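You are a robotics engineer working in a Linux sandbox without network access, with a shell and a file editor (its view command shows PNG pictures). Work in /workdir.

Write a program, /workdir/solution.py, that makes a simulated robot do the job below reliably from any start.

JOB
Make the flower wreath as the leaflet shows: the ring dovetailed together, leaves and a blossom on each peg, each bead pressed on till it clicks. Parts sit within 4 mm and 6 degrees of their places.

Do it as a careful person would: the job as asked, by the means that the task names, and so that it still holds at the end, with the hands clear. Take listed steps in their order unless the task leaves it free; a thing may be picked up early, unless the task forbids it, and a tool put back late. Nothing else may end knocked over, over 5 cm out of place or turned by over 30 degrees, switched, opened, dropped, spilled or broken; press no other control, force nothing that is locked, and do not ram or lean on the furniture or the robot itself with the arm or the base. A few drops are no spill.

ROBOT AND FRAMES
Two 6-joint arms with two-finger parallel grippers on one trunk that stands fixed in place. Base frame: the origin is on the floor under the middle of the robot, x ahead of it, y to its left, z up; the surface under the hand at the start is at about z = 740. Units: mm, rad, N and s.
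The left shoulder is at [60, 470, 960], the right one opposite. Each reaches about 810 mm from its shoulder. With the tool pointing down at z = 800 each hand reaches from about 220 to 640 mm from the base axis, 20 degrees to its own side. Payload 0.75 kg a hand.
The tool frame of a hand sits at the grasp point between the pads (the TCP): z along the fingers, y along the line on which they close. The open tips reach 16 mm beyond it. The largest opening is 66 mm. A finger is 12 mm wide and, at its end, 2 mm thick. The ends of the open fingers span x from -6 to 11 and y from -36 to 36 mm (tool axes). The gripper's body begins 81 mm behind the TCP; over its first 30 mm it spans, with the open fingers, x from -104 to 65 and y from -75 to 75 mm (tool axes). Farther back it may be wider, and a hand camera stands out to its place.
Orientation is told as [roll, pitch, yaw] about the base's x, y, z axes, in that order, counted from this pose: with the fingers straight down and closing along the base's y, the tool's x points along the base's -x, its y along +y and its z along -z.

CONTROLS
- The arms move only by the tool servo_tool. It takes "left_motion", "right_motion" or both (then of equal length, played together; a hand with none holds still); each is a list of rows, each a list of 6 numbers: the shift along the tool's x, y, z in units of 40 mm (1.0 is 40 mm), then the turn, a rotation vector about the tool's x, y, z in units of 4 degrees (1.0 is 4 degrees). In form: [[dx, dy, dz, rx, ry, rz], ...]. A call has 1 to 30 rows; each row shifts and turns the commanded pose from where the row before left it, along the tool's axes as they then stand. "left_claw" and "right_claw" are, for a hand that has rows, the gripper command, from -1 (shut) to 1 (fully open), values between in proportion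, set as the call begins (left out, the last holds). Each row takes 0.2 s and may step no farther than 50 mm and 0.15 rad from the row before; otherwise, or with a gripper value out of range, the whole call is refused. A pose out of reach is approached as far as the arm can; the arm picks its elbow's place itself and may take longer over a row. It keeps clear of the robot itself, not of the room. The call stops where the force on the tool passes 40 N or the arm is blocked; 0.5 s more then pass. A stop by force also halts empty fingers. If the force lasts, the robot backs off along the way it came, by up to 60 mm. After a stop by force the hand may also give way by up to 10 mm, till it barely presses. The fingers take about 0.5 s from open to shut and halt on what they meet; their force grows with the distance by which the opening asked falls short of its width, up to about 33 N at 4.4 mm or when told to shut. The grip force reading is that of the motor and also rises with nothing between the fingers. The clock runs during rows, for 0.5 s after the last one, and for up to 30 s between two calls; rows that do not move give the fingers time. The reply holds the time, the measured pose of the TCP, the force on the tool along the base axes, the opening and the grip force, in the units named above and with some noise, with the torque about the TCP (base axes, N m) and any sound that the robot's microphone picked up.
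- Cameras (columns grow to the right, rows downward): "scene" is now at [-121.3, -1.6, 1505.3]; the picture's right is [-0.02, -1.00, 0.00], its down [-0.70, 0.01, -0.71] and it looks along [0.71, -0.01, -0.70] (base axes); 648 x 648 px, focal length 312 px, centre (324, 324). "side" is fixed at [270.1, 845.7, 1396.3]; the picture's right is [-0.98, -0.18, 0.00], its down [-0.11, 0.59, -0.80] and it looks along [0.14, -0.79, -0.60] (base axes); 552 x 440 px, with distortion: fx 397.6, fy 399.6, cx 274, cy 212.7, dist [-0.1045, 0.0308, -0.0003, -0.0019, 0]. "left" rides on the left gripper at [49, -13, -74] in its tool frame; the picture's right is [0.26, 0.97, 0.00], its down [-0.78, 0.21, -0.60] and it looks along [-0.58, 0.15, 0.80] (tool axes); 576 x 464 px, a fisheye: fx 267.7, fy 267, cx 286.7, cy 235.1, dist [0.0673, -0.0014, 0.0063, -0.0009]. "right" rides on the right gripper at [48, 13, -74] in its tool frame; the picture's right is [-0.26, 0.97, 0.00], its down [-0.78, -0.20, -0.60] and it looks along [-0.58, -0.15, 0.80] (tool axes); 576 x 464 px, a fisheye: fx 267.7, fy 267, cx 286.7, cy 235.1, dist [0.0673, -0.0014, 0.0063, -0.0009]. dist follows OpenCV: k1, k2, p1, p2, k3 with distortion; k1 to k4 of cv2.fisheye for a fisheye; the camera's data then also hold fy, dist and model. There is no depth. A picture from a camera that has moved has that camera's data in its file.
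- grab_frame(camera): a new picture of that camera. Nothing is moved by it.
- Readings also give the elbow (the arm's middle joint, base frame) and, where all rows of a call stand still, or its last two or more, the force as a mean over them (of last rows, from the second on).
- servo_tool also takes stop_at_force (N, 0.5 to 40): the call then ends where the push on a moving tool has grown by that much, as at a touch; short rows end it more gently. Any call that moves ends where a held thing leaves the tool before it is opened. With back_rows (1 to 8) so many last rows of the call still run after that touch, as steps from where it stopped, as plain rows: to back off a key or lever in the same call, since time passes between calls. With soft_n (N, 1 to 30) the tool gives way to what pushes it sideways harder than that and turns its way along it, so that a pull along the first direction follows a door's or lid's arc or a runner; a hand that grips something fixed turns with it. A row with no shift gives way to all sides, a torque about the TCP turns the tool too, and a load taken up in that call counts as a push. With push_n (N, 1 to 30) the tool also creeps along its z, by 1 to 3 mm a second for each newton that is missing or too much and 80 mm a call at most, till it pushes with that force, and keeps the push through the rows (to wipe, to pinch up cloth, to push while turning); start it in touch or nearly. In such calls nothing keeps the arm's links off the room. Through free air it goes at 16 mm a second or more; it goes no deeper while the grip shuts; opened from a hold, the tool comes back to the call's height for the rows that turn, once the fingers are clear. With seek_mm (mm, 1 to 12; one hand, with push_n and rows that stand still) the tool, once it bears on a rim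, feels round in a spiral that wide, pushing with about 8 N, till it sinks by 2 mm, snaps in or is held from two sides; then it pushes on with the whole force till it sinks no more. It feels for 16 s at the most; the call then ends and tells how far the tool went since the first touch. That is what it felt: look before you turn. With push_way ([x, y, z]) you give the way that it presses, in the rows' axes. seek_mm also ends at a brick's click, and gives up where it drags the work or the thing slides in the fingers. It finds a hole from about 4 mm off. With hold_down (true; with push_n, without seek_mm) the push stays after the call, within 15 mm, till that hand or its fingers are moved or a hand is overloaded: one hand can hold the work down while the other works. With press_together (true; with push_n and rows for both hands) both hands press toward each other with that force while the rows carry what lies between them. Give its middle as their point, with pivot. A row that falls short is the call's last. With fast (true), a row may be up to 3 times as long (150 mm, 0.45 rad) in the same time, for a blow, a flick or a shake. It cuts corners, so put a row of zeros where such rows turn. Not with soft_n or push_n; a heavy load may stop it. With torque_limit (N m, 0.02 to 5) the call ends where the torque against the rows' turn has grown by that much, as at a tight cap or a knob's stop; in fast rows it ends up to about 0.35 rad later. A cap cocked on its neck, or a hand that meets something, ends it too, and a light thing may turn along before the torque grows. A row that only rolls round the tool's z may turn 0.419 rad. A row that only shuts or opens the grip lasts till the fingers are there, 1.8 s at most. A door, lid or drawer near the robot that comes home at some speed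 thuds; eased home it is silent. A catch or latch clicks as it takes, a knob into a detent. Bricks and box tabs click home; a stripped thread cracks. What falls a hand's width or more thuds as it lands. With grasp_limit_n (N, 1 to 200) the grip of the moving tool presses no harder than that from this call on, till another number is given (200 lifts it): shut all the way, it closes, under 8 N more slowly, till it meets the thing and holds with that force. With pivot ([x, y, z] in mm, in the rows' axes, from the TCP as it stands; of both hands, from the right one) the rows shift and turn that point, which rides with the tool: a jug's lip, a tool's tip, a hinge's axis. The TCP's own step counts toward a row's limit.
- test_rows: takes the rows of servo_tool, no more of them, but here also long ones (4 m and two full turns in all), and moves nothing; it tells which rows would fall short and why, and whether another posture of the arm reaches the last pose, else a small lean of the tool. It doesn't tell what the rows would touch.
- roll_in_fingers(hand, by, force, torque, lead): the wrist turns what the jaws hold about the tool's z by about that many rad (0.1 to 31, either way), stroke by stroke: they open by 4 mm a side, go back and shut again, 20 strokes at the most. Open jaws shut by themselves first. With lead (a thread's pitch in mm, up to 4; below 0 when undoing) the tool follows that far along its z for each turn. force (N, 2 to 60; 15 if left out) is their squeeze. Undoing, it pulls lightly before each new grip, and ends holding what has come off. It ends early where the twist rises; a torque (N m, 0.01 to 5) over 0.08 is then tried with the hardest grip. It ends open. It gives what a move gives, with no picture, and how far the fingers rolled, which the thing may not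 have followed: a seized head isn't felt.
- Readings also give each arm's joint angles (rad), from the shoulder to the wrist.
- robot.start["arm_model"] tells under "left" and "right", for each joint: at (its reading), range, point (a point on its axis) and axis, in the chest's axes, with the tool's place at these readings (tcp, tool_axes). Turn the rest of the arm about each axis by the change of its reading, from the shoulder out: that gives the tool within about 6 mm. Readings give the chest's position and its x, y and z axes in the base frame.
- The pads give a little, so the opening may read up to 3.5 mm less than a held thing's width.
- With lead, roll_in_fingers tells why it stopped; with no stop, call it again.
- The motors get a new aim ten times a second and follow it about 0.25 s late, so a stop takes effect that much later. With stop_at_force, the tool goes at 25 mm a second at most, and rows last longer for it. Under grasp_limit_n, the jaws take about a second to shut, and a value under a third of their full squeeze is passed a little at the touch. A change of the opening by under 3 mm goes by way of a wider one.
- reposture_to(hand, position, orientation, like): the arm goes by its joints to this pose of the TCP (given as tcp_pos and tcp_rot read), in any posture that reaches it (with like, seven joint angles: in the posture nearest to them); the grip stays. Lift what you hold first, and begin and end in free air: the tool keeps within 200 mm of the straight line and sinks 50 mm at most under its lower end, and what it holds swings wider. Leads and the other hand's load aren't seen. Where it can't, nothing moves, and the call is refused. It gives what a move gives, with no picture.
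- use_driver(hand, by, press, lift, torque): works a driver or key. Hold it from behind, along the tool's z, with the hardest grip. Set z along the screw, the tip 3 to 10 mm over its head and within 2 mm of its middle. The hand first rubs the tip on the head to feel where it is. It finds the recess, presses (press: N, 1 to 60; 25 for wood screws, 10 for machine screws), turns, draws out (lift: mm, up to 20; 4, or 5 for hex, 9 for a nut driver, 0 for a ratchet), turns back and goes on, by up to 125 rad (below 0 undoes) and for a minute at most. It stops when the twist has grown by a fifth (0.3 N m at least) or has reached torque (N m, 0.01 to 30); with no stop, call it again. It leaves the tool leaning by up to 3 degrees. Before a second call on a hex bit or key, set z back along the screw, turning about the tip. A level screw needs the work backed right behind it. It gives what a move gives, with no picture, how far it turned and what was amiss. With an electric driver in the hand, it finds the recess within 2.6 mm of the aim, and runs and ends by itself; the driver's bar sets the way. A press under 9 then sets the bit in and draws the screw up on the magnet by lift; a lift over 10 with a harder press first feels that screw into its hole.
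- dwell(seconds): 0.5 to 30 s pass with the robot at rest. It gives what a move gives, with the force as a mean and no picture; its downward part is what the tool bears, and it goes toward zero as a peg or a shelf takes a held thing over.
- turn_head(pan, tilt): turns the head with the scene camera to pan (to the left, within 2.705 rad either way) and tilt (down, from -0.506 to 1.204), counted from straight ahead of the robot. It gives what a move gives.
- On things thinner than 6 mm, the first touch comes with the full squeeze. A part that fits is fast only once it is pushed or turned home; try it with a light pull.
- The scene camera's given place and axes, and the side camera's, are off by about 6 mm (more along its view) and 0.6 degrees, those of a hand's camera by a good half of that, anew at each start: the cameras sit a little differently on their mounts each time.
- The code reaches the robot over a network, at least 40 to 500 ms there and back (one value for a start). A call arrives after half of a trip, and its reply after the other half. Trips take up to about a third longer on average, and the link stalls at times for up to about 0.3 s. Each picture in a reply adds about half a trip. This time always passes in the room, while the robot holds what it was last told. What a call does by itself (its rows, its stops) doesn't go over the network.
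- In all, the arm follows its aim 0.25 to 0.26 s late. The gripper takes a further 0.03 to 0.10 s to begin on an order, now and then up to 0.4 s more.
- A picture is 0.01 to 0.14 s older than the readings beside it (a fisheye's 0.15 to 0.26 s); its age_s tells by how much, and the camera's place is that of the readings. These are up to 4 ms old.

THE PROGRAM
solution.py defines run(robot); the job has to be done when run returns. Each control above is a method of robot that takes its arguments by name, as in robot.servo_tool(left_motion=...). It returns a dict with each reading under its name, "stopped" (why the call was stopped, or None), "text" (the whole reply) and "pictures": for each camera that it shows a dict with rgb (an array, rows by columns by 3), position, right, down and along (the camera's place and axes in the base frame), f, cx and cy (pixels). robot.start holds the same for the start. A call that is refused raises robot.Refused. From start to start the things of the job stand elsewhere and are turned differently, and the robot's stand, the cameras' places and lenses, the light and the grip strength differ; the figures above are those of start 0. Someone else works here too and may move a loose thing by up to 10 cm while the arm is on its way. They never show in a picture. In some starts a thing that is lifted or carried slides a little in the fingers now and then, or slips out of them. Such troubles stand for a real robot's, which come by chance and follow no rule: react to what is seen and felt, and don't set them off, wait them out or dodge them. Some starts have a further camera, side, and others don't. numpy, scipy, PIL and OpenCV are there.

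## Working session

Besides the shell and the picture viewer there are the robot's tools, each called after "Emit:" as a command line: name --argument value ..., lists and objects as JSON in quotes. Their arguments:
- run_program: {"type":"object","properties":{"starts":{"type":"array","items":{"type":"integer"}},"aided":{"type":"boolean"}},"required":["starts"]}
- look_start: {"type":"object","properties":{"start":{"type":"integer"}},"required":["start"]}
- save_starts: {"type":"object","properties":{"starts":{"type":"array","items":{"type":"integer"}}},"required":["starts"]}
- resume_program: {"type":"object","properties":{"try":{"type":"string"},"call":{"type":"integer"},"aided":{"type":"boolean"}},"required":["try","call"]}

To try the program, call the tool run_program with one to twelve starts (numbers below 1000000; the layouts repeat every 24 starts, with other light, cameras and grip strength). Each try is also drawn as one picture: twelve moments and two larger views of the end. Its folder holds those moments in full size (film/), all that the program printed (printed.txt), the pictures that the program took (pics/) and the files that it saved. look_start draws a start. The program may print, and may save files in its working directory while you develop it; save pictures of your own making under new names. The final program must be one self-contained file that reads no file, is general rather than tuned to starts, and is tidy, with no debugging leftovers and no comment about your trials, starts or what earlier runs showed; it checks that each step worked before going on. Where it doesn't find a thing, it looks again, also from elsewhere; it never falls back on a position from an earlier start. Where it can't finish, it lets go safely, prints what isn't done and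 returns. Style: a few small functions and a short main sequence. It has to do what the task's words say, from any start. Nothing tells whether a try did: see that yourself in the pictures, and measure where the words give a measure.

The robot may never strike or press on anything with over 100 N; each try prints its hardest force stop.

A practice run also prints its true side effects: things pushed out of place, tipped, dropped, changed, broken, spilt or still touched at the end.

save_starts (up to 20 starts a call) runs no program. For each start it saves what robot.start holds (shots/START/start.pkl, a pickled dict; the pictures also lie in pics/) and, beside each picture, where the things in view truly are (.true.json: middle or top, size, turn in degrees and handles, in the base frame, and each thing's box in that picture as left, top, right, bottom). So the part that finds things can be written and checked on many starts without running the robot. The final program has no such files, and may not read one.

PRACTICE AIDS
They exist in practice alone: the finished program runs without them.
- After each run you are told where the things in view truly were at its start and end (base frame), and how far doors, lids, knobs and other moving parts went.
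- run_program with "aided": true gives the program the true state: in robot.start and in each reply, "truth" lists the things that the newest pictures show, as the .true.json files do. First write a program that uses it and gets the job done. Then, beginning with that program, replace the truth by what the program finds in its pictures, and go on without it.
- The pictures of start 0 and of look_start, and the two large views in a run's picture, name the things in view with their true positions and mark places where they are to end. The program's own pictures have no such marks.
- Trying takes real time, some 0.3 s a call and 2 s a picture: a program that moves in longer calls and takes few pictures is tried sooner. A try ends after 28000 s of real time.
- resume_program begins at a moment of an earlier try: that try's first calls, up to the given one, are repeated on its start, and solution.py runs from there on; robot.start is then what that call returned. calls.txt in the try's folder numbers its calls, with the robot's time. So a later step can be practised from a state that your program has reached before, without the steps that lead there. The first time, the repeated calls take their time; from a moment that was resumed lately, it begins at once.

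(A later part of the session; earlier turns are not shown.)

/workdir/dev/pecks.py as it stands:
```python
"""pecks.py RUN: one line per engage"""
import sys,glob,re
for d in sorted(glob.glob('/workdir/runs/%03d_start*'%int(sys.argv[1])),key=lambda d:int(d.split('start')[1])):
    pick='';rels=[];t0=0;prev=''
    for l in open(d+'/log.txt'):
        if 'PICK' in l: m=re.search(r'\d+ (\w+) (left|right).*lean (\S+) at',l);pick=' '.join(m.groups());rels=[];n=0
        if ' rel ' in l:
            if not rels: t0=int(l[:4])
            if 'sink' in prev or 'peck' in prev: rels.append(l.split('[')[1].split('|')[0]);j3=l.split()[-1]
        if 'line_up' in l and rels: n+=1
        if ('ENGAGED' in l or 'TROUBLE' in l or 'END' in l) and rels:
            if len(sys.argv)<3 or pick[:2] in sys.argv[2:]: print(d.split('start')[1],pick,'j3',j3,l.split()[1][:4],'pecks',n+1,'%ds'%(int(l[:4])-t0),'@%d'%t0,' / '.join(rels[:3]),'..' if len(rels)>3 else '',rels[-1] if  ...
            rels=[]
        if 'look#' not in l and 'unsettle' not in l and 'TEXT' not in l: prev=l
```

Emit:
run_program --starts '[0,1,2,3,4,5,6,7,8,9,10,11]' --aided true

```text
start 0: the program ran to its end; ended at 1801 s after 1360 calls; force stops 0; side effects: wreath leaves4 is still touched; picture: runs/020_start0/film.png
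truly, at the start (base frame, mm): bow segment middle [606.0, -138.0, 756.0], turned -94.0 degrees; ring segment middle [329.0, -119.0, 758.0], turned -81.0 degrees; leaf spray middle [618.0, -307.0, 762.0], turned -90.0 degrees; felt blossom middle [549.0, -501.0, 763.0], turned -67.0 degrees; ring segment middle [393.0, 422.0, 755.0], turned 101.0 degrees; leaf spray middle [538.0, -307.0, 762.0], turned -90.0 degrees; felt blossom middle [604.0, -421.0, 763.0], turned -44.0 degrees; ring segment middle [537.0, 281.0, 765.0], turned -167.0 degrees; leaf spray middle [458.0, -306.0, 762.0], turned -90.0 degrees; felt blossom middle [498.0, -420.0, 763.0], turned -21.0 degrees; ring segment middle [477.0, -112.0, 758.0], turned -59.0 degrees; leaf spray middle [378.0, -306.0, 762.0], turned -90.0 degrees; felt blossom middle [447.0, -500.0, 763.0], turned 2.0 degrees; ring segment middle [392.0, 114.0, 765.0], turned 50.0 degrees; leaf spray middle [400.0, 266.0, 762.0], turned 0.0 degrees; felt blossom middle [392.0, -420.0, 763.0], turned 25.0 degrees
truly, at the end (base frame, mm): bow segment middle [569.0, -88.0, 756.0], turned -84.0 degrees; ring segment middle [523.0, -173.0, 758.0], turned -141.0 degrees; leaf spray middle [618.0, -307.0, 762.0], turned -90.0 degrees; felt blossom middle [549.0, -501.0, 763.0], turned -67.0 degrees; ring segment middle [375.0, -118.0, 758.0], turned 100.0 degrees; leaf spray middle [538.0, -307.0, 762.0], turned -90.0 degrees; felt blossom middle [604.0, -421.0, 763.0], turned -44.0 degrees; ring segment middle [420.0, -13.0, 758.0], turned 31.0 degrees; leaf spray middle [458.0, -306.0, 762.0], turned -90.0 degrees; felt blossom middle [498.0, -420.0, 763.0], turned -21.0 degrees; ring segment middle [511.0, -12.0, 758.0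], turned -27.0 degrees; leaf spray middle [393.0, -27.0, 775.0], turned -135.0 degrees; felt blossom middle [447.0, -500.0, 763.0], turned 2.0 degrees; ring segment middle [432.0, -187.0, 758.0], turned 162.0 degrees; leaf spray middle [511.0, -6.0, 755.0], turned 152.0 degrees; felt blossom middle [392.0, -420.0, 763.0], turned 25.0 degrees

start 1: the program ran to its end; ended at 1503 s after 944 calls; force stops 0; side effects: none; picture: runs/020_start1/film.png
truly, at the start (base frame, mm): bow segment middle [478.0, 39.0, 756.0], turned -76.0 degrees; ring segment middle [494.0, 188.0, 763.0], turned 102.0 degrees; leaf spray middle [598.0, -174.0, 762.0], turned -92.0 degrees; felt blossom middle [522.0, -365.0, 763.0], turned -69.0 degrees; ring segment middle [511.0, 553.0, 755.0], turned -177.0 degrees; leaf spray middle [518.0, -171.0, 762.0], turned -92.0 degrees; felt blossom middle [580.0, -287.0, 763.0], turned -46.0 degrees; ring segment middle [400.0, 543.0, 762.0], turned 85.0 degrees; leaf spray middle [439.0, -167.0, 762.0], turned -92.0 degrees; felt blossom middle [474.0, -282.0, 763.0], turned -23.0 degrees; ring segment middle [581.0, 86.0, 758.0], turned -86.0 degrees; leaf spray middle [359.0, -164.0, 762.0], turned -92.0 degrees; felt blossom middle [420.0, -360.0, 763.0], turned 0.0 degrees; ring segment middle [351.0, 197.0, 764.0], turned -96.0 degrees; leaf spray middle [400.0, 416.0, 762.0], turned 0.0 degrees; felt blossom middle [368.0, -278.0, 763.0], turned 23.0 degrees
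truly, at the end (base frame, mm): bow segment middle [520.0, 115.0, 756.0], turned -48.0 degrees; ring segment middle [376.0, -8.0, 758.0], turned 132.0 degrees; leaf spray middle [535.0, 21.0, 755.0], turned -109.0 degrees; felt blossom middle [538.0, 21.0, 760.0], turned -108.0 degrees; ring segment middle [359.0, 81.0, 758.0], turned 72.0 degrees; leaf spray middle [464.0, -43.0, 755.0], turned -168.0 degrees; felt blossom middle [352.0, 81.0, 760.0], turned 72.0 degrees; ring segment middle [461.0, -39.0, 758.0], turned -168.0 degrees; leaf spray middle [354.0, 80.0, 755.0], turned -108.0 degrees; felt blossom middle [374.0, -16.0, 760.0], turned -157.0 degrees; ring segment middle [530.0, 20.0, 758.0], turned -108.0 degrees; leaf spray middle [373.0, -13.0, 755.0], turned 131.0 degrees; felt blossom middle [465.0, -46.0, 760.0], turned -169.0 degrees; ring segment middle [428.0, 139.0, 758.0], turned 12.0 degrees; leaf spray middle [425.0, 143.0, 755.0], turned -168.0 degrees; felt blossom middle [425.0, 144.0, 760.0], turned -61.0 degrees

start 2: the program ran to its end; ended at 1802 s after 1140 calls; force stops 0; side effects: wreath arc5 is still touched; picture: runs/020_start2/film.png
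truly, at the start (base frame, mm): bow segment middle [551.0, 63.0, 756.0], turned -8.0 degrees; ring segment middle [445.0, 146.0, 758.0], turned -91.0 degrees; leaf spray middle [598.0, -116.0, 762.0], turned -92.0 degrees; felt blossom middle [522.0, -307.0, 763.0], turned -69.0 degrees; ring segment middle [426.0, 251.0, 764.0], turned -5.0 degrees; leaf spray middle [518.0, -113.0, 762.0], turned -92.0 degrees; felt blossom middle [580.0, -229.0, 763.0], turned -46.0 degrees; ring segment middle [581.0, 178.0, 758.0], turned -174.0 degrees; leaf spray middle [438.0, -110.0, 762.0], turned -92.0 degrees; felt blossom middle [474.0, -224.0, 763.0], turned -23.0 degrees; ring segment middle [334.0, 74.0, 758.0], turned -90.0 degrees; leaf spray middle [358.0, -106.0, 762.0], turned -92.0 degrees; felt blossom middle [420.0, -302.0, 763.0], turned 0.0 degrees; ring segment middle [471.0, 610.0, 755.0], turned -168.0 degrees; leaf spray middle [400.0, 466.0, 762.0], turned 0.0 degrees; felt blossom middle [368.0, -220.0, 763.0], turned 23.0 degrees
truly, at the end (base frame, mm): bow segment middle [559.0, 90.0, 756.0], turned -90.0 degrees; ring segment middle [508.0, 172.0, 758.0], turned -33.0 degrees; leaf spray middle [543.0, -156.0, 752.0], turned -179.0 degrees; felt blossom middle [521.0, -305.0, 763.0], turned -69.0 degrees; ring segment middle [373.0, 93.0, 758.0], turned 86.0 degrees; leaf spray middle [375.0, 45.0, 755.0], turned -69.0 degrees; felt blossom middle [579.0, -227.0, 763.0], turned -46.0 degrees; ring segment middle [413.0, 13.0, 758.0], turned 149.0 degrees; leaf spray middle [477.0, 299.0, 752.0], turned -90.0 degrees; felt blossom middle [473.0, -222.0, 763.0], turned -23.0 degrees; ring segment middle [503.0, 11.0, 758.0], turned -148.0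 degrees; leaf spray middle [357.0, -105.0, 762.0], turned -92.0 degrees; felt blossom middle [420.0, -300.0, 763.0], turned 0.0 degrees; ring segment middle [338.0, 153.0, 814.0], turned -150.0 degrees; leaf spray middle [509.0, 177.0, 755.0], turned -34.0 degrees; felt blossom middle [367.0, -219.0, 763.0], turned 23.0 degrees

start 3: the program ran to its end; ended at 1230 s after 690 calls; force stops 0; side effects: none; picture: runs/020_start3/film.png
truly, at the start (base frame, mm): bow segment middle [457.0, -40.0, 756.0], turned -3.0 degrees; ring segment middle [565.0, 16.0, 758.0], turned -93.0 degrees; leaf spray middle [583.0, -235.0, 762.0], turned -90.0 degrees; felt blossom middle [517.0, -430.0, 763.0], turned -67.0 degrees; ring segment middle [595.0, 174.0, 765.0], turned -22.0 degrees; leaf spray middle [503.0, -235.0, 762.0], turned -90.0 degrees; felt blossom middle [571.0, -349.0, 763.0], turned -44.0 degrees; ring segment middle [634.0, 480.0, 761.0], turned 7.0 degrees; leaf spray middle [424.0, -236.0, 762.0], turned -90.0 degrees; felt blossom middle [465.0, -349.0, 763.0], turned -21.0 degrees; ring segment middle [427.0, 176.0, 765.0], turned -143.0 degrees; leaf spray middle [344.0, -237.0, 762.0], turned -90.0 degrees; felt blossom middle [415.0, -429.0, 763.0], turned 2.0 degrees; ring segment middle [409.0, 278.0, 765.0], turned 0.0 degrees; leaf spray middle [400.0, 366.0, 762.0], turned 0.0 degrees; felt blossom middle [358.0, -350.0, 763.0], turned 25.0 degrees
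truly, at the end (base frame, mm): bow segment middle [511.0, 81.0, 756.0], turned -37.0 degrees; ring segment middle [360.0, 16.0, 758.0], turned 83.0 degrees; leaf spray middle [542.0, -8.0, 755.0], turned -97.0 degrees; felt blossom middle [544.0, -10.0, 760.0], turned -169.0 degrees; ring segment middle [538.0, -10.0, 758.0], turned -97.0 degrees; leaf spray middle [390.0, -73.0, 755.0], turned 142.0 degrees; felt blossom middle [352.0, 14.0, 760.0], turned 83.0 degrees; ring segment middle [416.0, 86.0, 758.0], turned 23.0 degrees; leaf spray middle [355.0, 14.0, 755.0], turned 83.0 degrees; felt blossom middle [393.0, -74.0, 760.0], turned -73.0 degrees; ring segment middle [481.0, -82.0, 758.0], turned -157.0 degrees; leaf spray middle [485.0, -85.0, 755.0], turned 23.0 degrees; felt blossom middle [485.0, -87.0, 760.0], turned -157.0 degrees; ring segment middle [392.0, -68.0, 758.0], turned 143.0 degrees; leaf spray middle [412.0, 90.0, 755.0], turned -157.0 degrees; felt blossom middle [414.0, 89.0, 760.0], turned -121.0 degrees

start 4: the program ran to its end; ended at 1573 s after 1055 calls; force stops 0; side effects: none; picture: runs/020_start4/film.png
truly, at the start (base frame, mm): bow segment middle [559.0, -52.0, 756.0], turned -106.0 degrees; ring segment middle [418.0, -113.0, 758.0], turned -37.0 degrees; leaf spray middle [553.0, -258.0, 762.0], turned -90.0 degrees; felt blossom middle [486.0, -453.0, 763.0], turned -67.0 degrees; ring segment middle [515.0, 228.0, 765.0], turned 0.0 degrees; leaf spray middle [473.0, -259.0, 762.0], turned -90.0 degrees; felt blossom middle [540.0, -372.0, 763.0], turned -44.0 degrees; ring segment middle [633.0, 322.0, 762.0], turned -157.0 degrees; leaf spray middle [393.0, -259.0, 762.0], turned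 -90.0 degrees; felt blossom middle [434.0, -372.0, 763.0], turned -21.0 degrees; ring segment middle [339.0, 482.0, 755.0], turned -107.0 degrees; leaf spray middle [313.0, -260.0, 762.0], turned -90.0 degrees; felt blossom middle [384.0, -453.0, 763.0], turned 2.0 degrees; ring segment middle [421.0, 44.0, 758.0], turned 92.0 degrees; leaf spray middle [350.0, 316.0, 762.0], turned 0.0 degrees; felt blossom middle [328.0, -373.0, 763.0], turned 25.0 degrees
truly, at the end (base frame, mm): bow segment middle [498.0, -38.0, 756.0], turned -87.0 degrees; ring segment middle [445.0, -118.0, 758.0], turned -147.0 degrees; leaf spray middle [449.0, -121.0, 755.0], turned 33.0 degrees; felt blossom middle [452.0, -121.0, 760.0], turned -76.0 degrees; ring segment middle [441.0, 39.0, 758.0], turned -27.0 degrees; leaf spray middle [301.0, -46.0, 755.0], turned -87.0 degrees; felt blossom middle [347.0, 38.0, 760.0], turned -111.0 degrees; ring segment middle [306.0, -43.0, 758.0], turned 93.0 degrees; leaf spray middle [345.0, 39.0, 755.0], turned 32.0 degrees; felt blossom middle [299.0, -47.0, 760.0], turned 93.0 degrees; ring segment middle [350.0, 37.0, 758.0], turned 33.0 degrees; leaf spray middle [354.0, -126.0, 755.0], turned 154.0 degrees; felt blossom middle [354.0, -125.0, 760.0], turned 10.0 degrees; ring segment middle [354.0, -121.0, 758.0], turned 153.0 degrees; leaf spray middle [441.0, 44.0, 755.0], turned 157.0 degrees; felt blossom middle [441.0, 43.0, 760.0], turned -171.0 degrees

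start 5: the program ran to its end; ended at 925 s after 593 calls; force stops 0; side effects: none; picture: runs/020_start5/film.png
truly, at the start (base frame, mm): bow segment middle [527.0, 49.0, 756.0], turned 26.0 degrees; ring segment middle [551.0, 256.0, 765.0], turned -89.0 degrees; leaf spray middle [593.0, -181.0, 762.0], turned -86.0 degrees; felt blossom middle [537.0, -380.0, 763.0], turned -63.0 degrees; ring segment middle [552.0, 561.0, 755.0], turned -172.0 degrees; leaf spray middle [513.0, -186.0, 762.0], turned -86.0 degrees; felt blossom middle [587.0, -296.0, 763.0], turned -40.0 degrees; ring segment middle [559.0, 382.0, 765.0], turned -179.0 degrees; leaf spray middle [434.0, -191.0, 762.0], turned -86.0 degrees; felt blossom middle [481.0, -302.0, 763.0], turned -17.0 degrees; ring segment middle [418.0, 195.0, 763.0], turned 9.0 degrees; leaf spray middle [354.0, -196.0, 762.0], turned -86.0 degrees; felt blossom middle [436.0, -385.0, 763.0], turned 6.0 degrees; ring segment middle [690.0, 380.0, 755.0], turned 115.0 degrees; leaf spray middle [400.0, 416.0, 762.0], turned 0.0 degrees; felt blossom middle [375.0, -309.0, 763.0], turned 29.0 degrees
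truly, at the end (base frame, mm): bow segment middle [531.0, 131.0, 756.0], turned -46.0 degrees; ring segment middle [449.0, 260.0, 765.0], turned -90.0 degrees; leaf spray middle [593.0, -181.0, 762.0], turned -86.0 degrees; felt blossom middle [537.0, -380.0, 763.0], turned -63.0 degrees; ring segment middle [552.0, 561.0, 755.0], turned -172.0 degrees; leaf spray middle [513.0, -186.0, 762.0], turned -86.0 degrees; felt blossom middle [587.0, -296.0, 763.0], turned -40.0 degrees; ring segment middle [558.0, 382.0, 765.0], turned -179.0 degrees; leaf spray middle [434.0, -191.0, 762.0], turned -86.0 degrees; felt blossom middle [481.0, -302.0, 763.0], turned -17.0 degrees; ring segment middle [439.0, 151.0, 758.0], turned 15.0 degrees; leaf spray middle [354.0, -196.0, 762.0], turned -86.0 degrees; felt blossom middle [436.0, -385.0, 763.0], turned 6.0 degrees; ring segment middle [363.0, 4.0, 758.0], turned 180.0 degrees; leaf spray middle [400.0, 416.0, 762.0], turned 0.0 degrees; felt blossom middle [375.0, -309.0, 763.0], turned 29.0 degrees

start 6: the program ran to its end; ended at 375 s after 227 calls; force stops 0; side effects: wreath mat is still touched; picture: runs/020_start6/film.png
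truly, at the start (base frame, mm): bow segment middle [365.0, 23.0, 756.0], turned -16.0 degrees; ring segment middle [495.0, 176.0, 758.0], turned 176.0 degrees; leaf spray middle [583.0, -112.0, 762.0], turned -90.0 degrees; felt blossom middle [515.0, -306.0, 763.0], turned -67.0 degrees; ring segment middle [585.0, 436.0, 765.0], turned -35.0 degrees; leaf spray middle [503.0, -112.0, 762.0], turned -90.0 degrees; felt blossom middle [570.0, -225.0, 763.0], turned -44.0 degrees; ring segment middle [455.0, 307.0, 765.0], turned -99.0 degrees; leaf spray middle [423.0, -112.0, 762.0], turned -90.0 degrees; felt blossom middle [464.0, -225.0, 763.0], turned -21.0 degrees; ring segment middle [357.0, 223.0, 762.0], turned -69.0 degrees; leaf spray middle [343.0, -112.0, 762.0], turned -90.0 degrees; felt blossom middle [413.0, -305.0, 763.0], turned 2.0 degrees; ring segment middle [611.0, 629.0, 755.0], turned 48.0 degrees; leaf spray middle [400.0, 466.0, 762.0], turned 0.0 degrees; felt blossom middle [357.0, -226.0, 763.0], turned 25.0 degrees
truly, at the end (base frame, mm): bow segment middle [371.0, 21.0, 756.0], turned -16.0 degrees; ring segment middle [502.0, 171.0, 758.0], turned 175.0 degrees; leaf spray middle [583.0, -112.0, 762.0], turned -90.0 degrees; felt blossom middle [515.0, -306.0, 763.0], turned -67.0 degrees; ring segment middle [585.0, 436.0, 765.0], turned -34.0 degrees; leaf spray middle [503.0, -112.0, 762.0], turned -90.0 degrees; felt blossom middle [570.0, -225.0, 763.0], turned -44.0 degrees; ring segment middle [455.0, 307.0, 765.0], turned -99.0 degrees; leaf spray middle [423.0, -112.0, 762.0], turned -90.0 degrees; felt blossom middle [464.0, -225.0, 763.0], turned -21.0 degrees; ring segment middle [359.0, 223.0, 762.0], turned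 -66.0 degrees; leaf spray middle [343.0, -112.0, 762.0], turned -90.0 degrees; felt blossom middle [413.0, -305.0, 763.0], turned 2.0 degrees; ring segment middle [611.0, 629.0, 755.0], turned 48.0 degrees; leaf spray middle [400.0, 466.0, 762.0], turned 0.0 degrees; felt blossom middle [357.0, -226.0, 763.0], turned 25.0 degrees

start 7: the program ran to its end; ended at 1801 s after 1146 calls; force stops 0; side effects: wreath leaves2 is still touched; picture: runs/020_start7/film.png
truly, at the start (base frame, mm): bow segment middle [503.0, -95.0, 756.0], turned 162.0 degrees; ring segment middle [687.0, 279.0, 755.0], turned 83.0 degrees; leaf spray middle [617.0, -315.0, 762.0], turned -91.0 degrees; felt blossom middle [547.0, -508.0, 763.0], turned -68.0 degrees; ring segment middle [561.0, 100.0, 765.0], turned -66.0 degrees; leaf spray middle [537.0, -314.0, 762.0], turned -91.0 degrees; felt blossom middle [602.0, -428.0, 763.0], turned -45.0 degrees; ring segment middle [556.0, 214.0, 765.0], turned -172.0 degrees; leaf spray middle [457.0, -313.0, 762.0], turned -91.0 degrees; felt blossom middle [496.0, -426.0, 763.0], turned -22.0 degrees; ring segment middle [368.0, -21.0, 758.0], turned -93.0 degrees; leaf spray middle [377.0, -312.0, 762.0], turned -91.0 degrees; felt blossom middle [445.0, -506.0, 763.0], turned 1.0 degrees; ring segment middle [357.0, 124.0, 765.0], turned 95.0 degrees; leaf spray middle [400.0, 266.0, 762.0], turned 0.0 degrees; felt blossom middle [390.0, -425.0, 763.0], turned 24.0 degrees
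truly, at the end (base frame, mm): bow segment middle [557.0, -89.0, 756.0], turned -99.0 degrees; ring segment middle [489.0, -156.0, 758.0], turned -159.0 degrees; leaf spray middle [465.0, -90.0, 745.0], turned -180.0 degrees; felt blossom middle [547.0, -508.0, 763.0], turned -68.0 degrees; ring segment middle [516.0, -4.0, 758.0], turned -36.0 degrees; leaf spray middle [478.0, -163.0, 805.0], turned -169.0 degrees; felt blossom middle [602.0, -428.0, 763.0], turned -45.0 degrees; ring segment middle [367.0, -57.0, 758.0], turned 81.0 degrees; leaf spray middle [362.0, -60.0, 755.0], turned 79.0 degrees; felt blossom middle [497.0, -426.0, 763.0], turned -22.0 degrees; ring segment middle [425.0, 10.0, 758.0], turned 21.0 degrees; leaf spray middle [421.0, 14.0, 755.0], turned 21.0 degrees; felt blossom middle [445.0, -506.0, 763.0], turned 1.0 degrees; ring segment middle [399.0, -141.0, 758.0], turned 144.0 degrees; leaf spray middle [516.0, 0.0, 755.0], turned 144.0 degrees; felt blossom middle [390.0, -425.0, 763.0], turned 24.0 degrees

start 8: the program ran to its end; ended at 1279 s after 803 calls; force stops 0; side effects: none; picture: runs/020_start8/film.png
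truly, at the start (base frame, mm): bow segment middle [432.0, -103.0, 756.0], turned -118.0 degrees; ring segment middle [575.0, 87.0, 762.0], turned -172.0 degrees; leaf spray middle [645.0, -277.0, 762.0], turned -86.0 degrees; felt blossom middle [592.0, -475.0, 763.0], turned -63.0 degrees; ring segment middle [448.0, 12.0, 758.0], turned -5.0 degrees; leaf spray middle [565.0, -283.0, 762.0], turned -86.0 degrees; felt blossom middle [640.0, -391.0, 763.0], turned -40.0 degrees; ring segment middle [737.0, 315.0, 762.0], turned -176.0 degrees; leaf spray middle [486.0, -289.0, 762.0], turned -86.0 degrees; felt blossom middle [535.0, -399.0, 763.0], turned -17.0 degrees; ring segment middle [405.0, 131.0, 765.0], turned 6.0 degrees; leaf spray middle [406.0, -295.0, 762.0], turned -86.0 degrees; felt blossom middle [490.0, -482.0, 763.0], turned 6.0 degrees; ring segment middle [614.0, 219.0, 765.0], turned -150.0 degrees; leaf spray middle [450.0, 316.0, 762.0], turned 0.0 degrees; felt blossom middle [429.0, -407.0, 763.0], turned 29.0 degrees
truly, at the end (base frame, mm): bow segment middle [507.0, -125.0, 756.0], turned -170.0 degrees; ring segment middle [577.0, -60.0, 758.0], turned -110.0 degrees; leaf spray middle [566.0, 35.0, 755.0], turned -51.0 degrees; felt blossom middle [418.0, -88.0, 760.0], turned 130.0 degrees; ring segment middle [563.0, 30.0, 758.0], turned -50.0 degrees; leaf spray middle [419.0, -88.0, 755.0], turned -50.0 degrees; felt blossom middle [565.0, 36.0, 760.0], turned 23.0 degrees; ring segment middle [421.0, -82.0, 758.0], turned 130.0 degrees; leaf spray middle [403.0, 6.0, 755.0], turned 69.0 degrees; felt blossom middle [474.0, 67.0, 760.0], turned 82.0 degrees; ring segment middle [479.0, 63.0, 758.0], turned 11.0 degrees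; leaf spray middle [583.0, -59.0, 755.0], turned 73.0 degrees; felt blossom middle [403.0, 4.0, 760.0], turned -147.0 degrees; ring segment middle [408.0, 6.0, 758.0], turned 70.0 degrees; leaf spray middle [476.0, 67.0, 755.0], turned -169.0 degrees; felt blossom middle [583.0, -57.0, 760.0], turned -37.0 degrees

start 9: the program ran to its end; ended at 1802 s after 880 calls; force stops 0; side effects: wreath segment is still touched; picture: runs/020_start9/film.png
truly, at the start (base frame, mm): bow segment middle [367.0, -4.0, 756.0], turned -91.0 degrees; ring segment middle [606.0, 173.0, 765.0], turned 54.0 degrees; leaf spray middle [608.0, -212.0, 762.0], turned -88.0 degrees; felt blossom middle [547.0, -409.0, 763.0], turned -65.0 degrees; ring segment middle [506.0, 508.0, 760.0], turned 66.0 degrees; leaf spray middle [528.0, -215.0, 762.0], turned -88.0 degrees; felt blossom middle [599.0, -326.0, 763.0], turned -42.0 degrees; ring segment middle [673.0, 405.0, 762.0], turned 70.0 degrees; leaf spray middle [448.0, -218.0, 762.0], turned -88.0 degrees; felt blossom middle [493.0, -330.0, 763.0], turned -19.0 degrees; ring segment middle [530.0, 6.0, 758.0], turned 101.0 degrees; leaf spray middle [368.0, -222.0, 762.0], turned -88.0 degrees; felt blossom middle [445.0, -412.0, 763.0], turned 4.0 degrees; ring segment middle [368.0, 159.0, 765.0], turned 56.0 degrees; leaf spray middle [400.0, 366.0, 762.0], turned 0.0 degrees; felt blossom middle [387.0, -334.0, 763.0], turned 27.0 degrees
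truly, at the end (base frame, mm): bow segment middle [506.0, 278.0, 763.0], turned -120.0 degrees; ring segment middle [324.0, -22.0, 758.0], turned 74.0 degrees; leaf spray middle [374.0, 194.0, 752.0], turned 60.0 degrees; felt blossom middle [547.0, -409.0, 763.0], turned -65.0 degrees; ring segment middle [470.0, -64.0, 765.0], turned -146.0 degrees; leaf spray middle [529.0, -266.0, 752.0], turned 150.0 degrees; felt blossom middle [498.0, -111.0, 757.0], turned -132.0 degrees; ring segment middle [482.0, -184.0, 765.0], turned -167.0 degrees; leaf spray middle [492.0, -94.0, 757.0], turned -129.0 degrees; felt blossom middle [493.0, -330.0, 763.0], turned -19.0 degrees; ring segment middle [549.0, -69.0, 758.0], turned -93.0 degrees; leaf spray middle [418.0, -268.0, 752.0], turned 0.0 degrees; felt blossom middle [445.0, -412.0, 763.0], turned 4.0 degrees; ring segment middle [424.0, -93.0, 758.0], turned 153.0 degrees; leaf spray middle [326.0, -2.0, 755.0], turned -32.0 degrees; felt blossom middle [202.0, -18.0, 49.0], turned -62.0 degrees

start 10: the program ran to its end; ended at 1420 s after 870 calls; force stops 0; side effects: none; picture: runs/020_start10/film.png
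truly, at the start (base frame, mm): bow segment middle [468.0, -12.0, 756.0], turned -43.0 degrees; ring segment middle [616.0, 152.0, 764.0], turned -79.0 degrees; leaf spray middle [617.0, -213.0, 762.0], turned -91.0 degrees; felt blossom middle [545.0, -406.0, 763.0], turned -68.0 degrees; ring segment middle [565.0, 278.0, 765.0], turned 0.0 degrees; leaf spray middle [537.0, -211.0, 762.0], turned -91.0 degrees; felt blossom middle [601.0, -326.0, 763.0], turned -45.0 degrees; ring segment middle [565.0, 358.0, 765.0], turned 0.0 degrees; leaf spray middle [457.0, -210.0, 762.0], turned -91.0 degrees; felt blossom middle [495.0, -324.0, 763.0], turned -22.0 degrees; ring segment middle [498.0, 138.0, 762.0], turned 162.0 degrees; leaf spray middle [377.0, -209.0, 762.0], turned -91.0 degrees; felt blossom middle [443.0, -403.0, 763.0], turned 1.0 degrees; ring segment middle [370.0, 241.0, 765.0], turned 90.0 degrees; leaf spray middle [400.0, 366.0, 762.0], turned 0.0 degrees; felt blossom middle [389.0, -322.0, 763.0], turned 24.0 degrees
truly, at the end (base frame, mm): bow segment middle [495.0, -83.0, 756.0], turned -151.0 degrees; ring segment middle [627.0, -406.0, 765.0], turned -113.0 degrees; leaf spray middle [401.0, 87.0, 755.0], turned -150.0 degrees; felt blossom middle [544.0, -406.0, 763.0], turned -68.0 degrees; ring segment middle [406.0, 85.0, 758.0], turned 29.0 degrees; leaf spray middle [454.0, -272.0, 752.0], turned 29.0 degrees; felt blossom middle [600.0, -327.0, 763.0], turned -45.0 degrees; ring segment middle [358.0, 8.0, 758.0], turned 89.0 degrees; leaf spray middle [353.0, 6.0, 755.0], turned 85.0 degrees; felt blossom middle [494.0, -325.0, 763.0], turned -22.0 degrees; ring segment middle [399.0, -71.0, 758.0], turned 149.0 degrees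; leaf spray middle [399.0, -77.0, 755.0], turned -31.0 degrees; felt blossom middle [442.0, -404.0, 763.0], turned 1.0 degrees; ring segment middle [495.0, 81.0, 758.0], turned -31.0 degrees; leaf spray middle [495.0, 87.0, 755.0], turned 150.0 degrees; felt blossom middle [587.0, -128.0, 749.0], turned -37.0 degrees

start 11: the program ran to its end; ended at 1222 s after 743 calls; force stops 0; side effects: none; picture: runs/020_start11/film.png
truly, at the start (base frame, mm): bow segment middle [403.0, 1.0, 756.0], turned -96.0 degrees; ring segment middle [546.0, 17.0, 758.0], turned 37.0 degrees; leaf spray middle [598.0, -223.0, 762.0], turned -88.0 degrees; felt blossom middle [536.0, -419.0, 763.0], turned -65.0 degrees; ring segment middle [693.0, 303.0, 760.0], turned -118.0 degrees; leaf spray middle [518.0, -226.0, 762.0], turned -88.0 degrees; felt blossom middle [588.0, -337.0, 763.0], turned -42.0 degrees; ring segment middle [577.0, 302.0, 765.0], turned 90.0 degrees; leaf spray middle [438.0, -228.0, 762.0], turned -88.0 degrees; felt blossom middle [482.0, -340.0, 763.0], turned -19.0 degrees; ring segment middle [409.0, 198.0, 765.0], turned 0.0 degrees; leaf spray middle [358.0, -231.0, 762.0], turned -88.0 degrees; felt blossom middle [434.0, -422.0, 763.0], turned 4.0 degrees; ring segment middle [418.0, 293.0, 765.0], turned -170.0 degrees; leaf spray middle [400.0, 366.0, 762.0], turned 0.0 degrees; felt blossom middle [376.0, -344.0, 763.0], turned 27.0 degrees
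truly, at the end (base frame, mm): bow segment middle [530.0, 49.0, 756.0], turned -62.0 degrees; ring segment middle [438.0, -89.0, 758.0], turned 180.0 degrees; leaf spray middle [523.0, -46.0, 755.0], turned -121.0 degrees; felt blossom middle [522.0, -46.0, 760.0], turned 95.0 degrees; ring segment middle [518.0, -46.0, 758.0], turned -120.0 degrees; leaf spray middle [440.0, -93.0, 755.0], turned 179.0 degrees; felt blossom middle [359.0, 52.0, 760.0], turned 59.0 degrees; ring segment middle [366.0, 50.0, 758.0], turned 59.0 degrees; leaf spray middle [359.0, -45.0, 755.0], turned 119.0 degrees; felt blossom middle [359.0, -48.0, 760.0], turned -170.0 degrees; ring segment middle [362.0, -41.0, 758.0], turned 119.0 degrees; leaf spray middle [361.0, 51.0, 755.0], turned 60.0 degrees; felt blossom middle [440.0, -96.0, 760.0], turned 179.0 degrees; ring segment middle [447.0, 93.0, 758.0], turned 0.0 degrees; leaf spray middle [444.0, 98.0, 755.0], turned -180.0 degrees; felt blossom middle [445.0, 97.0, 760.0], turned -144.0 degrees
```

```bash
cd /workdir; ls runs/020_start1 runs/020_start1/film; for n in 0 1 2 3 4 5 6 7 8 9 10 11; do echo "== $n"; grep -E "TROUBLE|STRIKE|Error|Not done|GATHER" runs/020_start$n/log.txt | cut -c1-150 | grep -v "GATHER set"; done
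```

```text
runs/020_start1:
calls.txt
film
film.png
log.pkl
log.txt
pics
printed.txt
solution.py

runs/020_start1/film:
00_0s.png
01_40s.png
02_109s.png
03_170s.png
04_241s.png
05_343s.png
06_531s.png
07_731s.png
08_904s.png
09_1061s.png
10_1306s.png
11_1503s.png
== 0
 119 GATHER {'bead'}
 512 TROUBLE the left arm stopped: stopped in row 10 (left hand): the held thing left the tool; the commanded pose is now t ['dovetail', 'hover', 'tra
 515 GATHER {'segment'}
 656 TROUBLE the segment does not go in ['advance', 'dovetail', 'engage']
 844 TROUBLE the segment does not go in ['advance', 'dovetail', 'engage']
1082 TROUBLE the segment does not go in ['advance', 'dovetail', 'engage']
1296 STRIKE se2 (436.1 -190.6 741.8 y-109.1 t6.3)
1444 TROUBLE the leaf does not go in ['advance', 'thread', 'engage']
timeError: time cap
== 1
 850 STRIKE le4 (427.5 145.4 754.0 y-162.6 t0.6)
1331 TROUBLE the bead lies otherwise than planned ['advance', 'pick', 'grasp', 'confirm']
== 2
 128 GATHER {'bead', 'segment'}
 787 TROUBLE the leaf does not go in ['advance', 'thread', 'engage']
 900 TROUBLE the leaf does not go in ['advance', 'thread', 'engage']
1042 TROUBLE the right arm stopped: stopped in row 4 (right hand): the held thing left the tool; the commanded pose is now  ['engage', 'rise', 'glide'
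1046 GATHER {'leaf'}
1167 TROUBLE the leaf does not go in ['advance', 'thread', 'engage']
1284 STRIKE se4 (382.8 159.5 741.1 y146.7 t6.8)
1291 STRIKE se1 (446.2 8.9 741.3 y-98.4 t1.9)
1306 TROUBLE the leaf does not show where it was ['pick', 'grasp', 'confirm', 'expect', 'miss']
1311 GATHER {'leaf'}
1372 TROUBLE the segment does not show where it was ['advance', 'dovetail', 'hover', 'expect', 'miss']
1591 TROUBLE the segment does not go in ['advance', 'dovetail', 'engage']
1787 TROUBLE the segment does not go in ['advance', 'dovetail', 'engage']
timeError: time cap
== 3
 109 GATHER {'bead'}
 900 TROUBLE the right arm stopped: stopped in row 4 (right hand): the held thing left the tool; the commanded pose is now  ['thread', 'hover', 'trave
 903 GATHER {'blue'}
== 4
 110 GATHER {'leaf'}
 463 TROUBLE the segment does not go in ['advance', 'dovetail', 'engage']
 648 TROUBLE the segment does not go in ['advance', 'dovetail', 'engage']
1206 TROUBLE the right arm stopped: stopped in row 4 (right hand): the held thing left the tool; the commanded pose is now  ['thread', 'hover', 'trave
1209 GATHER {'purple'}
1410 TROUBLE the bead does not click ['advance', 'thread', 'press_home']
== 5
 120 GATHER {'segment'}
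 422 TROUBLE the segment does not go in ['advance', 'dovetail', 'engage']
 577 TROUBLE the segment does not go in ['advance', 'dovetail', 'engage']
 742 TROUBLE the segment does not go in ['advance', 'dovetail', 'engage']
 890 TROUBLE the right arm stopped: out of reach ['pick', 'grasp', 'glide', 'follow', 'send']
 897 TROUBLE the right arm stopped: out of reach ['pick', 'grasp', 'glide', 'follow', 'send']
 904 TROUBLE the right arm stopped: out of reach ['pick', 'grasp', 'glide', 'follow', 'send']
 911 TROUBLE the right arm stopped: out of reach ['pick', 'grasp', 'glide', 'follow', 'send']
 918 TROUBLE the right arm stopped: out of reach ['pick', 'grasp', 'glide', 'follow', 'send']
 925 TROUBLE the right arm stopped: out of reach ['pick', 'grasp', 'glide', 'follow', 'send']
== 6
 119 GATHER {'segment'}
 161 TROUBLE the grasp of the segment failed ['advance', 'lay_down', 'pick', 'grasp']
 184 TROUBLE the grasp of the segment failed ['advance', 'lay_down', 'pick', 'grasp']
 214 TROUBLE the grasp of the segment failed ['advance', 'lay_down', 'pick', 'grasp']
 243 TROUBLE the grasp of the segment failed ['advance', 'lay_down', 'pick', 'grasp']
 267 TROUBLE the grasp of the segment failed ['advance', 'lay_down', 'pick', 'grasp']
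 295 TROUBLE the grasp of the segment failed ['advance', 'lay_down', 'pick', 'grasp']
 318 TROUBLE the grasp of the segment failed ['advance', 'lay_down', 'pick', 'grasp']
 347 TROUBLE the grasp of the segment failed ['advance', 'lay_down', 'pick', 'grasp']
 375 TROUBLE the grasp of the segment failed ['advance', 'lay_down', 'pick', 'grasp']
== 7
 122 GATHER {'bead'}
 250 TROUBLE the segment does not show where it was ['pick', 'grasp', 'confirm', 'expect', 'miss']
 254 GATHER {'segment'}
 480 STRIKE se4 (409.8 11.2 743.1 y109.4 t3.3)
 954 TROUBLE the leaf does not go in ['advance', 'thread', 'engage']
1120 TROUBLE the leaf does not show where it was ['advance', 'thread', 'let_go', 'expect', 'miss']
1125 GATHER {'leaf'}
1392 TROUBLE the leaf does not show where it was ['advance', 'thread', 'let_go', 'expect', 'miss']
1397 GATHER {'leaf'}
1474 TROUBLE the leaf does not go in ['advance', 'thread', 'engage']
1614 TROUBLE the leaf does not go in ['advance', 'thread', 'engage']
1758 TROUBLE the leaf does not go in ['advance', 'thread', 'engage']
timeError: time cap
== 8
 118 GATHER {'bead', 'segment'}
== 9
 119 GATHER {'bead'}
 993 STRIKE le1 (540.5 4.8 753.6 y90.4 t0.2)
 997 STRIKE se3 (499.4 -79.4 744.9 y-58.2 t8.9)
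1000 STRIKE se1 (537.5 6.5 742.1 y0.6 t0.8)
1018 STRIKE bo0 (488.9 89.1 742.2 y59.9 t5.0)
1054 TROUBLE the right arm stopped: stopped in row 12 (right hand): the held thing left the tool; the commanded pose is now ['lay_down', 'set_down', '
1058 GATHER {'leaf'}
1072 TROUBLE the leaf lies otherwise than planned ['advance', 'lay_down', 'pick', 'grasp', 'confirm']
1188 TROUBLE the segment lies otherwise than planned ['advance', 'lay_down', 'pick', 'grasp', 'confirm']
1218 TROUBLE the segment does not show where it was ['advance', 'dovetail', 'hover', 'miss']
1267 STRIKE se0 (395.5 -77.4 743.2 y-119.6 t0.3)
1267 GATHER {'segment'}
1305 TROUBLE the leaf does not show where it was ['pick', 'grasp', 'confirm', 'expect', 'miss']
1310 GATHER {'leaf'}
1464 TROUBLE the segment does not show where it was ['advance', 'dovetail', 'hover', 'miss']
1549 STRIKE se0 (536.2 8.5 742.4 y0.6 t0.5)
1549 GATHER {'segment'}
1676 TROUBLE the bow does not show where it was ['advance', 'dovetail', 'hover', 'miss']
1752 STRIKE bo0 (487.4 91.8 742.7 y60.1 t0.2)
1752 GATHER {'bow'}
timeError: time cap
== 10
 122 GATHER {'bead'}
 814 TROUBLE no hand can get at a blue ['advance', 'lay_down', 'pick', 'grasp']
 870 STRIKE le1 (545.2 5.2 753.3 y83.7 t0.5)
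 895 TROUBLE the right arm stopped: stopped in row 30 (right hand): the held thing left the tool; the commanded pose is now ['lay_down', 'set_down', '
 898 GATHER {'blue'}
Not done: the leaf at place 1, counted round the ring from the bow.
Not done: the blue at place 1, counted round the ring from the bow.
Not done: the purple at place 2, counted round the ring from the bow.
Not done: the pink at place 3, counted round the ring from the bow.
Not done: the purple at place 4, counted round the ring from the bow.
Not done: the blue at place 5, counted round the ring from the bow.
Not done: the bead at place 1, counted round the ring from the bow.
Not done: the bead at place 2, counted round the ring from the bow.
Not done: the bead at place 3, counted round the ring from the bow.
Not done: the bead at place 4, counted round the ring from the bow.
Not done: the bead at place 5, counted round the ring from the bow.
== 11
 115 GATHER {'segment', 'bead'}
1097 TROUBLE the bead does not show where it was ['pick', 'grasp', 'confirm', 'expect', 'miss']
1101 GATHER {'bead'}
```

View /workdir/runs/020_start1/film.png

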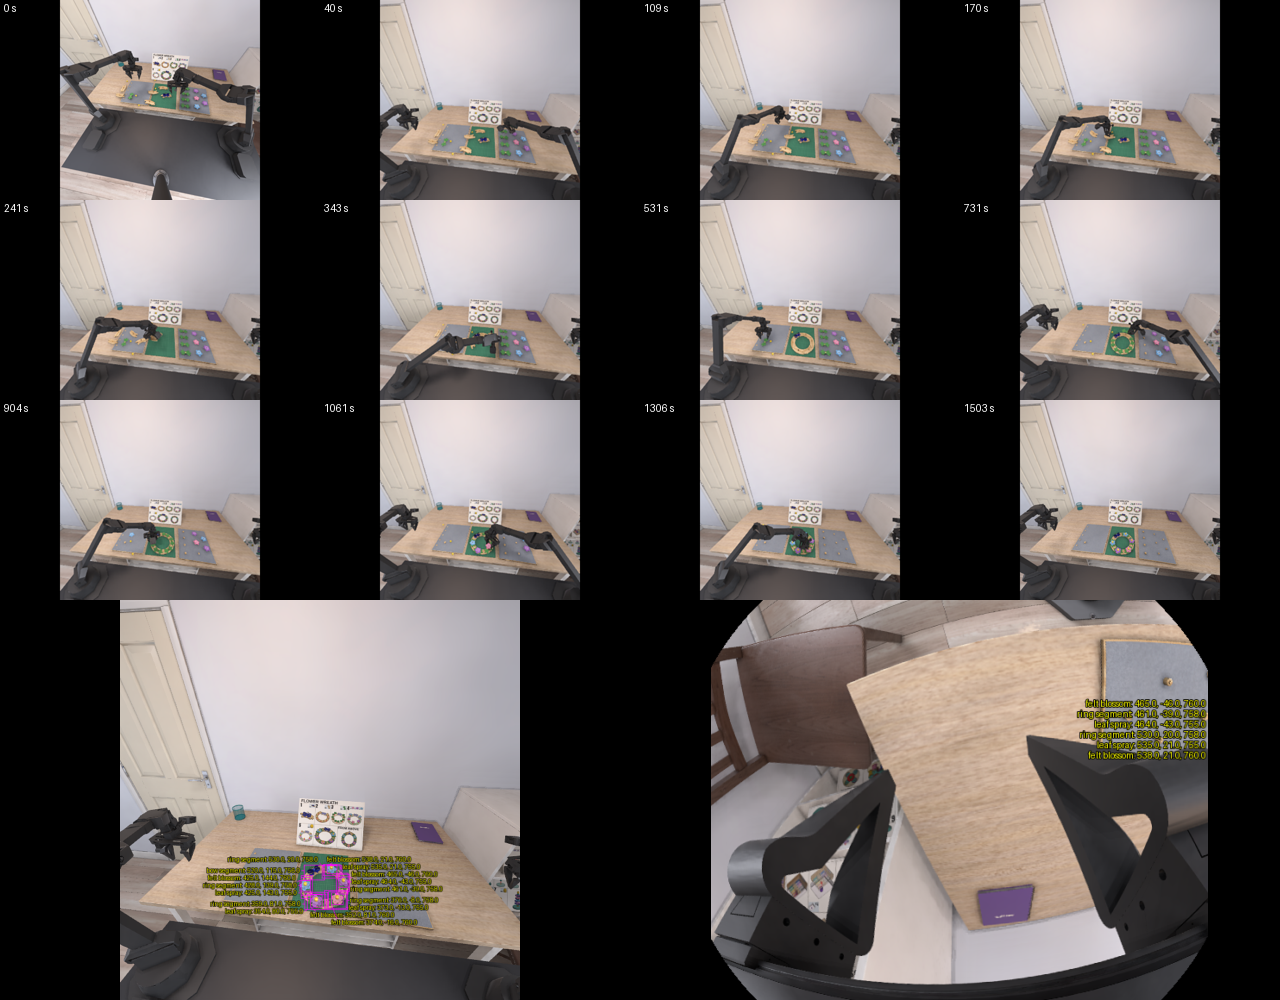

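```bash
cd /workdir && python3 - <<'E'
import cv2,glob,numpy as np
ims=[]
for n in (1,3,5):
    im=cv2.imread('runs/020_start%d/film.png'%n)[600:,:640]
    m=(im[...,0]>200)&(im[...,2]>200)&(im[...,1]<90);ys,xs=np.nonzero(m);cx,cy=int(np.median(xs)),int(np.median(ys))
    ims.append(cv2.resize(im[cy-45:cy+45,cx-55:cx+55],None,fx=4.5,fy=4.5,interpolation=cv2.INTER_CUBIC))
cv2.imwrite('tmp/m.png',np.hstack(ims))
E
python3 dev/pecks.py 20 se | cut -c1-140
```

```text
0 se0 left 30 j3 1.05 ENGA pecks 1 0s @297 1.1 1.7 2.2  
0 se3 left 11 j3 0.89 ENGA pecks 1 0s @398 -0.1 0.1 5.9  
0 se1 right 21 j3 1.42 ENGA pecks 1 0s @442 0.5 -1.0 2.6  
0 se2 right -22 j3 1.15 ENGA pecks 1 0s @479 0.7 -1.3 5.8  
0 se4 left 29 j3 0.75 TROU pecks 10 94s @562 -1.4 0.8 9.7 / 0.9 -0.4 7.8 / 0.9 -0.7 7.2 .. 1.0 -0.5 8.7
0 se4 left 30 j3 0.99 ENGA pecks 4 28s @699 -1.2 1.2 10.7 / -1.9 0.5 10.1 / -0.4 -0.1 8.3 .. 0.2 -0.7 4.4
0 se4 left 30 j3 0.98 TROU pecks 13 111s @733 3.7 4.9 9.1 / -0.2 3.5 12.0 / -0.9 3.0 12.5 .. -0.5 1.5 13.2
0 se4 left 30 j3 0.96 ENGA pecks 10 89s @886 -0.9 2.2 10.8 / -1.8 0.1 11.0 / -1.9 2.7 11.0 .. -0.9 1.0 6.3
0 se4 left 30 j3 0.90 TROU pecks 19 102s @980 -1.0 0.2 11.9 / -0.4 0.5 12.2 / -2.8 0.9 11.5 .. -0.6 1.1 11.9
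0 se4 left 30 j3 0.93 ENGA pecks 5 46s @1132 -0.2 -4.5 9.5 / -2.2 4.1 11.1 / -2.0 4.0 11.1 .. 0.1 -0.4 2.6
0 se4 left 30 j3 0.84 ENGA pecks 13 82s @1188 -1.8 -2.6 8.5 / -2.4 -0.2 9.0 / -2.3 0.1 8.8 .. -1.7 1.8 6.5
1 se2 left 6 j3 1.49 ENGA pecks 1 2s @256 0.1 0.7 7.1 / 0.5 0.5 3.8  
1 se0 left -32 j3 0.98 ENGA pecks 1 0s @308 1.5 -1.7 5.3  
1 se3 left 43 j3 0.86 ENGA pecks 1 0s @354 0.0 -0.7 4.3  
1 se1 left 21 j3 1.15 ENGA pecks 1 0s @395 0.7 -0.6 3.4  
1 se4 left 11 j3 1.48 ENGA pecks 1 0s @441 0.9 0.8 5.6  
1 se4 left 11 j3 1.41 ENGA pecks 8 65s @454 1.5 -2.0 9.8 / 0.5 -0.9 12.3 / -1.9 -0.3 12.9 .. -0.8 1.6 4.6
2 se0 left 11 j3 1.27 ENGA pecks 1 4s @315 -0.3 0.5 7.3 / -0.3 0.3 2.4  
2 se2 right 30 j3 1.07 ENGA pecks 1 4s @388 0.2 0.6 7.5 / 0.2 -0.4 4.3  
2 se1 left 21 j3 1.27 ENGA pecks 1 0s @452 -1.0 1.2 4.6  
2 se3 left 11 j3 1.66 ENGA pecks 1 0s @499 0.7 -0.9 4.0  
2 se4 left 11 j3 1.68 ENGA pecks 4 28s @543 -1.1 0.6 9.1 / -0.5 0.5 8.5 / -1.1 0.3 8.8 .. -0.1 1.2 5.9
2 se4 left 11 j3 1.65 ENGA pecks 4 0s @580 -0.3 0.4 1.9  
2 se4 left 5 j3 1.70 ENGA pecks 1 0s @1423 -0.5 0.8 6.5  
2 se4 left 5 j3 1.66 TROU pecks 10 158s @1433 -0.8 0.2 19.0 / -0.9 0.4 18.9 / -3.0 0.4 18.6 .. 0.6 -0.2 18.9
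2 se4 left 28 j3 1.48 ENGA pecks 1 0s @1663 0.1 -2.4 7.0  
2 se4 left 28 j3 1.41 TROU pecks 10 112s @1675 -1.8 2.5 13.4 / -2.4 1.8 13.8 / -1.7 1.3 13.4 .. -0.4 1.9 13.1
3 se3 left -32 j3 0.81 ENGA pecks 1 0s @246 -0.2 -0.6 3.7  
3 se1 right 21 j3 1.42 ENGA pecks 1 2s @320 -0.5 -0.2 7.4 / 0.9 -1.6 3.8  
3 se2 left 30 j3 1.17 ENGA pecks 1 0s @373 -0.4 0.6 5.4  
3 se0 left 11 j3 1.25 ENGA pecks 2 7s @420 -2.0 2.7 10.3 / -0.4 1.0 3.1  
3 se4 left -7 j3 1.31 ENGA pecks 2 8s @466 -1.0 -1.5 10.5 / 0.6 -1.7 4.6  
3 se4 left -7 j3 1.28 ENGA pecks 2 4s @482 -1.3 -2.3 6.9 / 0.2 -2.1 5.0  
4 se2 left 11 j3 1.25 ENGA pecks 1 0s @246 -0.4 -0.3 6.1  
4 se0 right 21 j3 1.53 ENGA pecks 1 0s @289 0.6 -0.8 5.5  
4 se1 left 30 j3 0.98 ENGA pecks 1 1s @345 0.0 1.7 7.9 / 0.0 0.1 4.4  
4 se4 left 15 j3 1.37 TROU pecks 10 77s @386 -2.0 3.1 10.9 / -1.7 3.3 11.0 / -1.8 2.9 11.5 .. 1.0 -0.3 8.7
4 se4 right -11 j3 1.67 ENGA pecks 1 0s @521 -0.3 -0.5 4.8  
4 se3 left 30 j3 1.42 ENGA pecks 1 0s @568 0.6 0.7 4.4  
4 se3 left 30 j3 1.29 TROU pecks 10 71s @577 8.7 -2.3 7.6 / 0.7 -1.6 11.8 / -3.6 0.6 11.7 .. -0.5 0.9 10.4
4 se3 left -0 j3 1.21 ENGA pecks 3 29s @700 -1.4 0.3 8.3 / -2.4 0.2 8.5 / -1.8 -0.2 8.1 .. -1.2 0.2 3.1
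4 se3 left -0 j3 1.27 ENGA pecks 8 44s @735 -2.7 -0.5 11.0 / -1.5 0.5 11.5 / -3.9 0.8 11.2 .. -1.1 -1.1 1.0
5 se0 left 10 j3 1.51 ENGA pecks 2 10s @218 -0.7 0.2 11.0 / -0.5 0.0 4.8  
5 se1 right 37 j3 0.88 TROU pecks 10 94s @328 -2.8 5.0 10.3 / 2.6 -0.4 9.0 / 0.4 -0.0 10.6 .. -0.9 1.7 11.1
5 se1 right 37 j3 0.82 TROU pecks 10 86s @491 0.2 3.0 10.5 / 1.0 0.7 9.6 / 1.9 -0.3 8.4 .. -0.8 2.0 10.3
5 se1 right 37 j3 0.78 TROU pecks 10 92s @650 -0.7 3.3 10.1 / 1.9 -0.2 7.6 / 1.7 -0.3 7.4 .. -0.9 2.9 10.4
7 se3 left 37 j3 0.94 ENGA pecks 1 0s @239 0.3 0.9 5.2  
7 se4 right 12 j3 0.83 ENGA pecks 1 0s @299 -0.2 -1.0 5.7  
7 se3 right 11 j3 1.58 ENGA pecks 3 20s @407 3.2 3.2 10.5 / -2.4 4.2 10.5 / 0.2 0.1 4.7  
7 se1 right -32 j3 1.42 ENGA pecks 1 0s @463 0.5 -0.2 6.1  
7 se0 left 21 j3 0.92 ENGA pecks 5 41s @533 0.2 -0.1 8.2 / 0.4 -0.1 7.5 / -0.3 0.0 8.4 .. 0.4 -0.1 6.2
7 se0 left 21 j3 0.94 ENGA pecks 10 52s @590 -0.3 1.0 9.7 / 0.0 2.0 12.5 / -0.7 1.8 11.4 .. -0.5 -0.4 1.0
8 se2 right -42 j3 1.15 ENGA pecks 1 0s @288 -0.0 -0.6 5.7  
8 se0 left 36 j3 0.92 ENGA pecks 1 0s @341 -0.0 0.8 3.6  
8 se4 left 21 j3 1.08 ENGA pecks 2 6s @388 -0.6 -0.7 9.0 / 1.2 1.5 5.5  
8 se3 right 11 j3 1.24 ENGA pecks 1 0s @436 0.6 -0.6 6.8  
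8 se1 left 31 j3 1.12 ENGA pecks 2 9s @483 -1.6 0.7 9.3 / 0.0 0.5 4.0  
9 se1 left -22 j3 0.83 ENGA pecks 1 0s @252 0.7 -0.1 4.9  
9 se3 right 21 j3 1.39 ENGA pecks 1 0s @351 0.8 -1.2 6.3  
9 se0 left 30 j3 1.05 ENGA pecks 1 0s @415 0.1 -0.2 4.9  
9 se4 left 19 j3 1.21 ENGA pecks 1 0s @468 0.9 -1.4 3.6  
9 se2 left 11 j3 1.23 ENGA pecks 2 6s @547 -0.3 1.4 11.8 / 1.2 2.2 3.0  
10 se3 left 31 j3 0.85 ENGA pecks 1 0s @228 0.9 1.0 6.5  
10 se1 left 21 j3 1.11 ENGA pecks 1 0s @313 0.8 0.6 4.4  
10 se0 left 30 j3 1.07 ENGA pecks 2 9s @371 -0.2 1.2 8.8 / 0.4 0.3 4.8  
10 se4 left 10 j3 1.23 ENGA pecks 1 0s @434 0.8 -1.7 4.0  
10 se2 left -0 j3 1.31 ENGA pecks 1 3s @470 0.3 -0.8 7.2 / 0.6 -0.7 0.3  
11 se2 left 11 j3 1.16 ENGA pecks 1 0s @243 0.9 1.1 5.5  
11 se4 right 30 j3 1.22 ENGA pecks 1 0s @348 -0.9 0.7 5.0  
11 se0 right -0 j3 0.94 ENGA pecks 1 0s @388 0.5 0.2 4.8  
11 se1 left 21 j3 1.05 ENGA pecks 1 0s @439 0.7 -1.2 3.7  
11 se3 left 21 j3 1.38 ENGA pecks 4 22s @483 -0.5 -0.1 8.3 / -0.6 0.4 7.7 / -0.6 0.9 7.9 .. 0.1 0.2 4.9
11 se3 left 21 j3 1.38 ENGA pecks 5 12s @511 -1.6 -1.9 8.3 / -1.7 -2.0 1.4  
```

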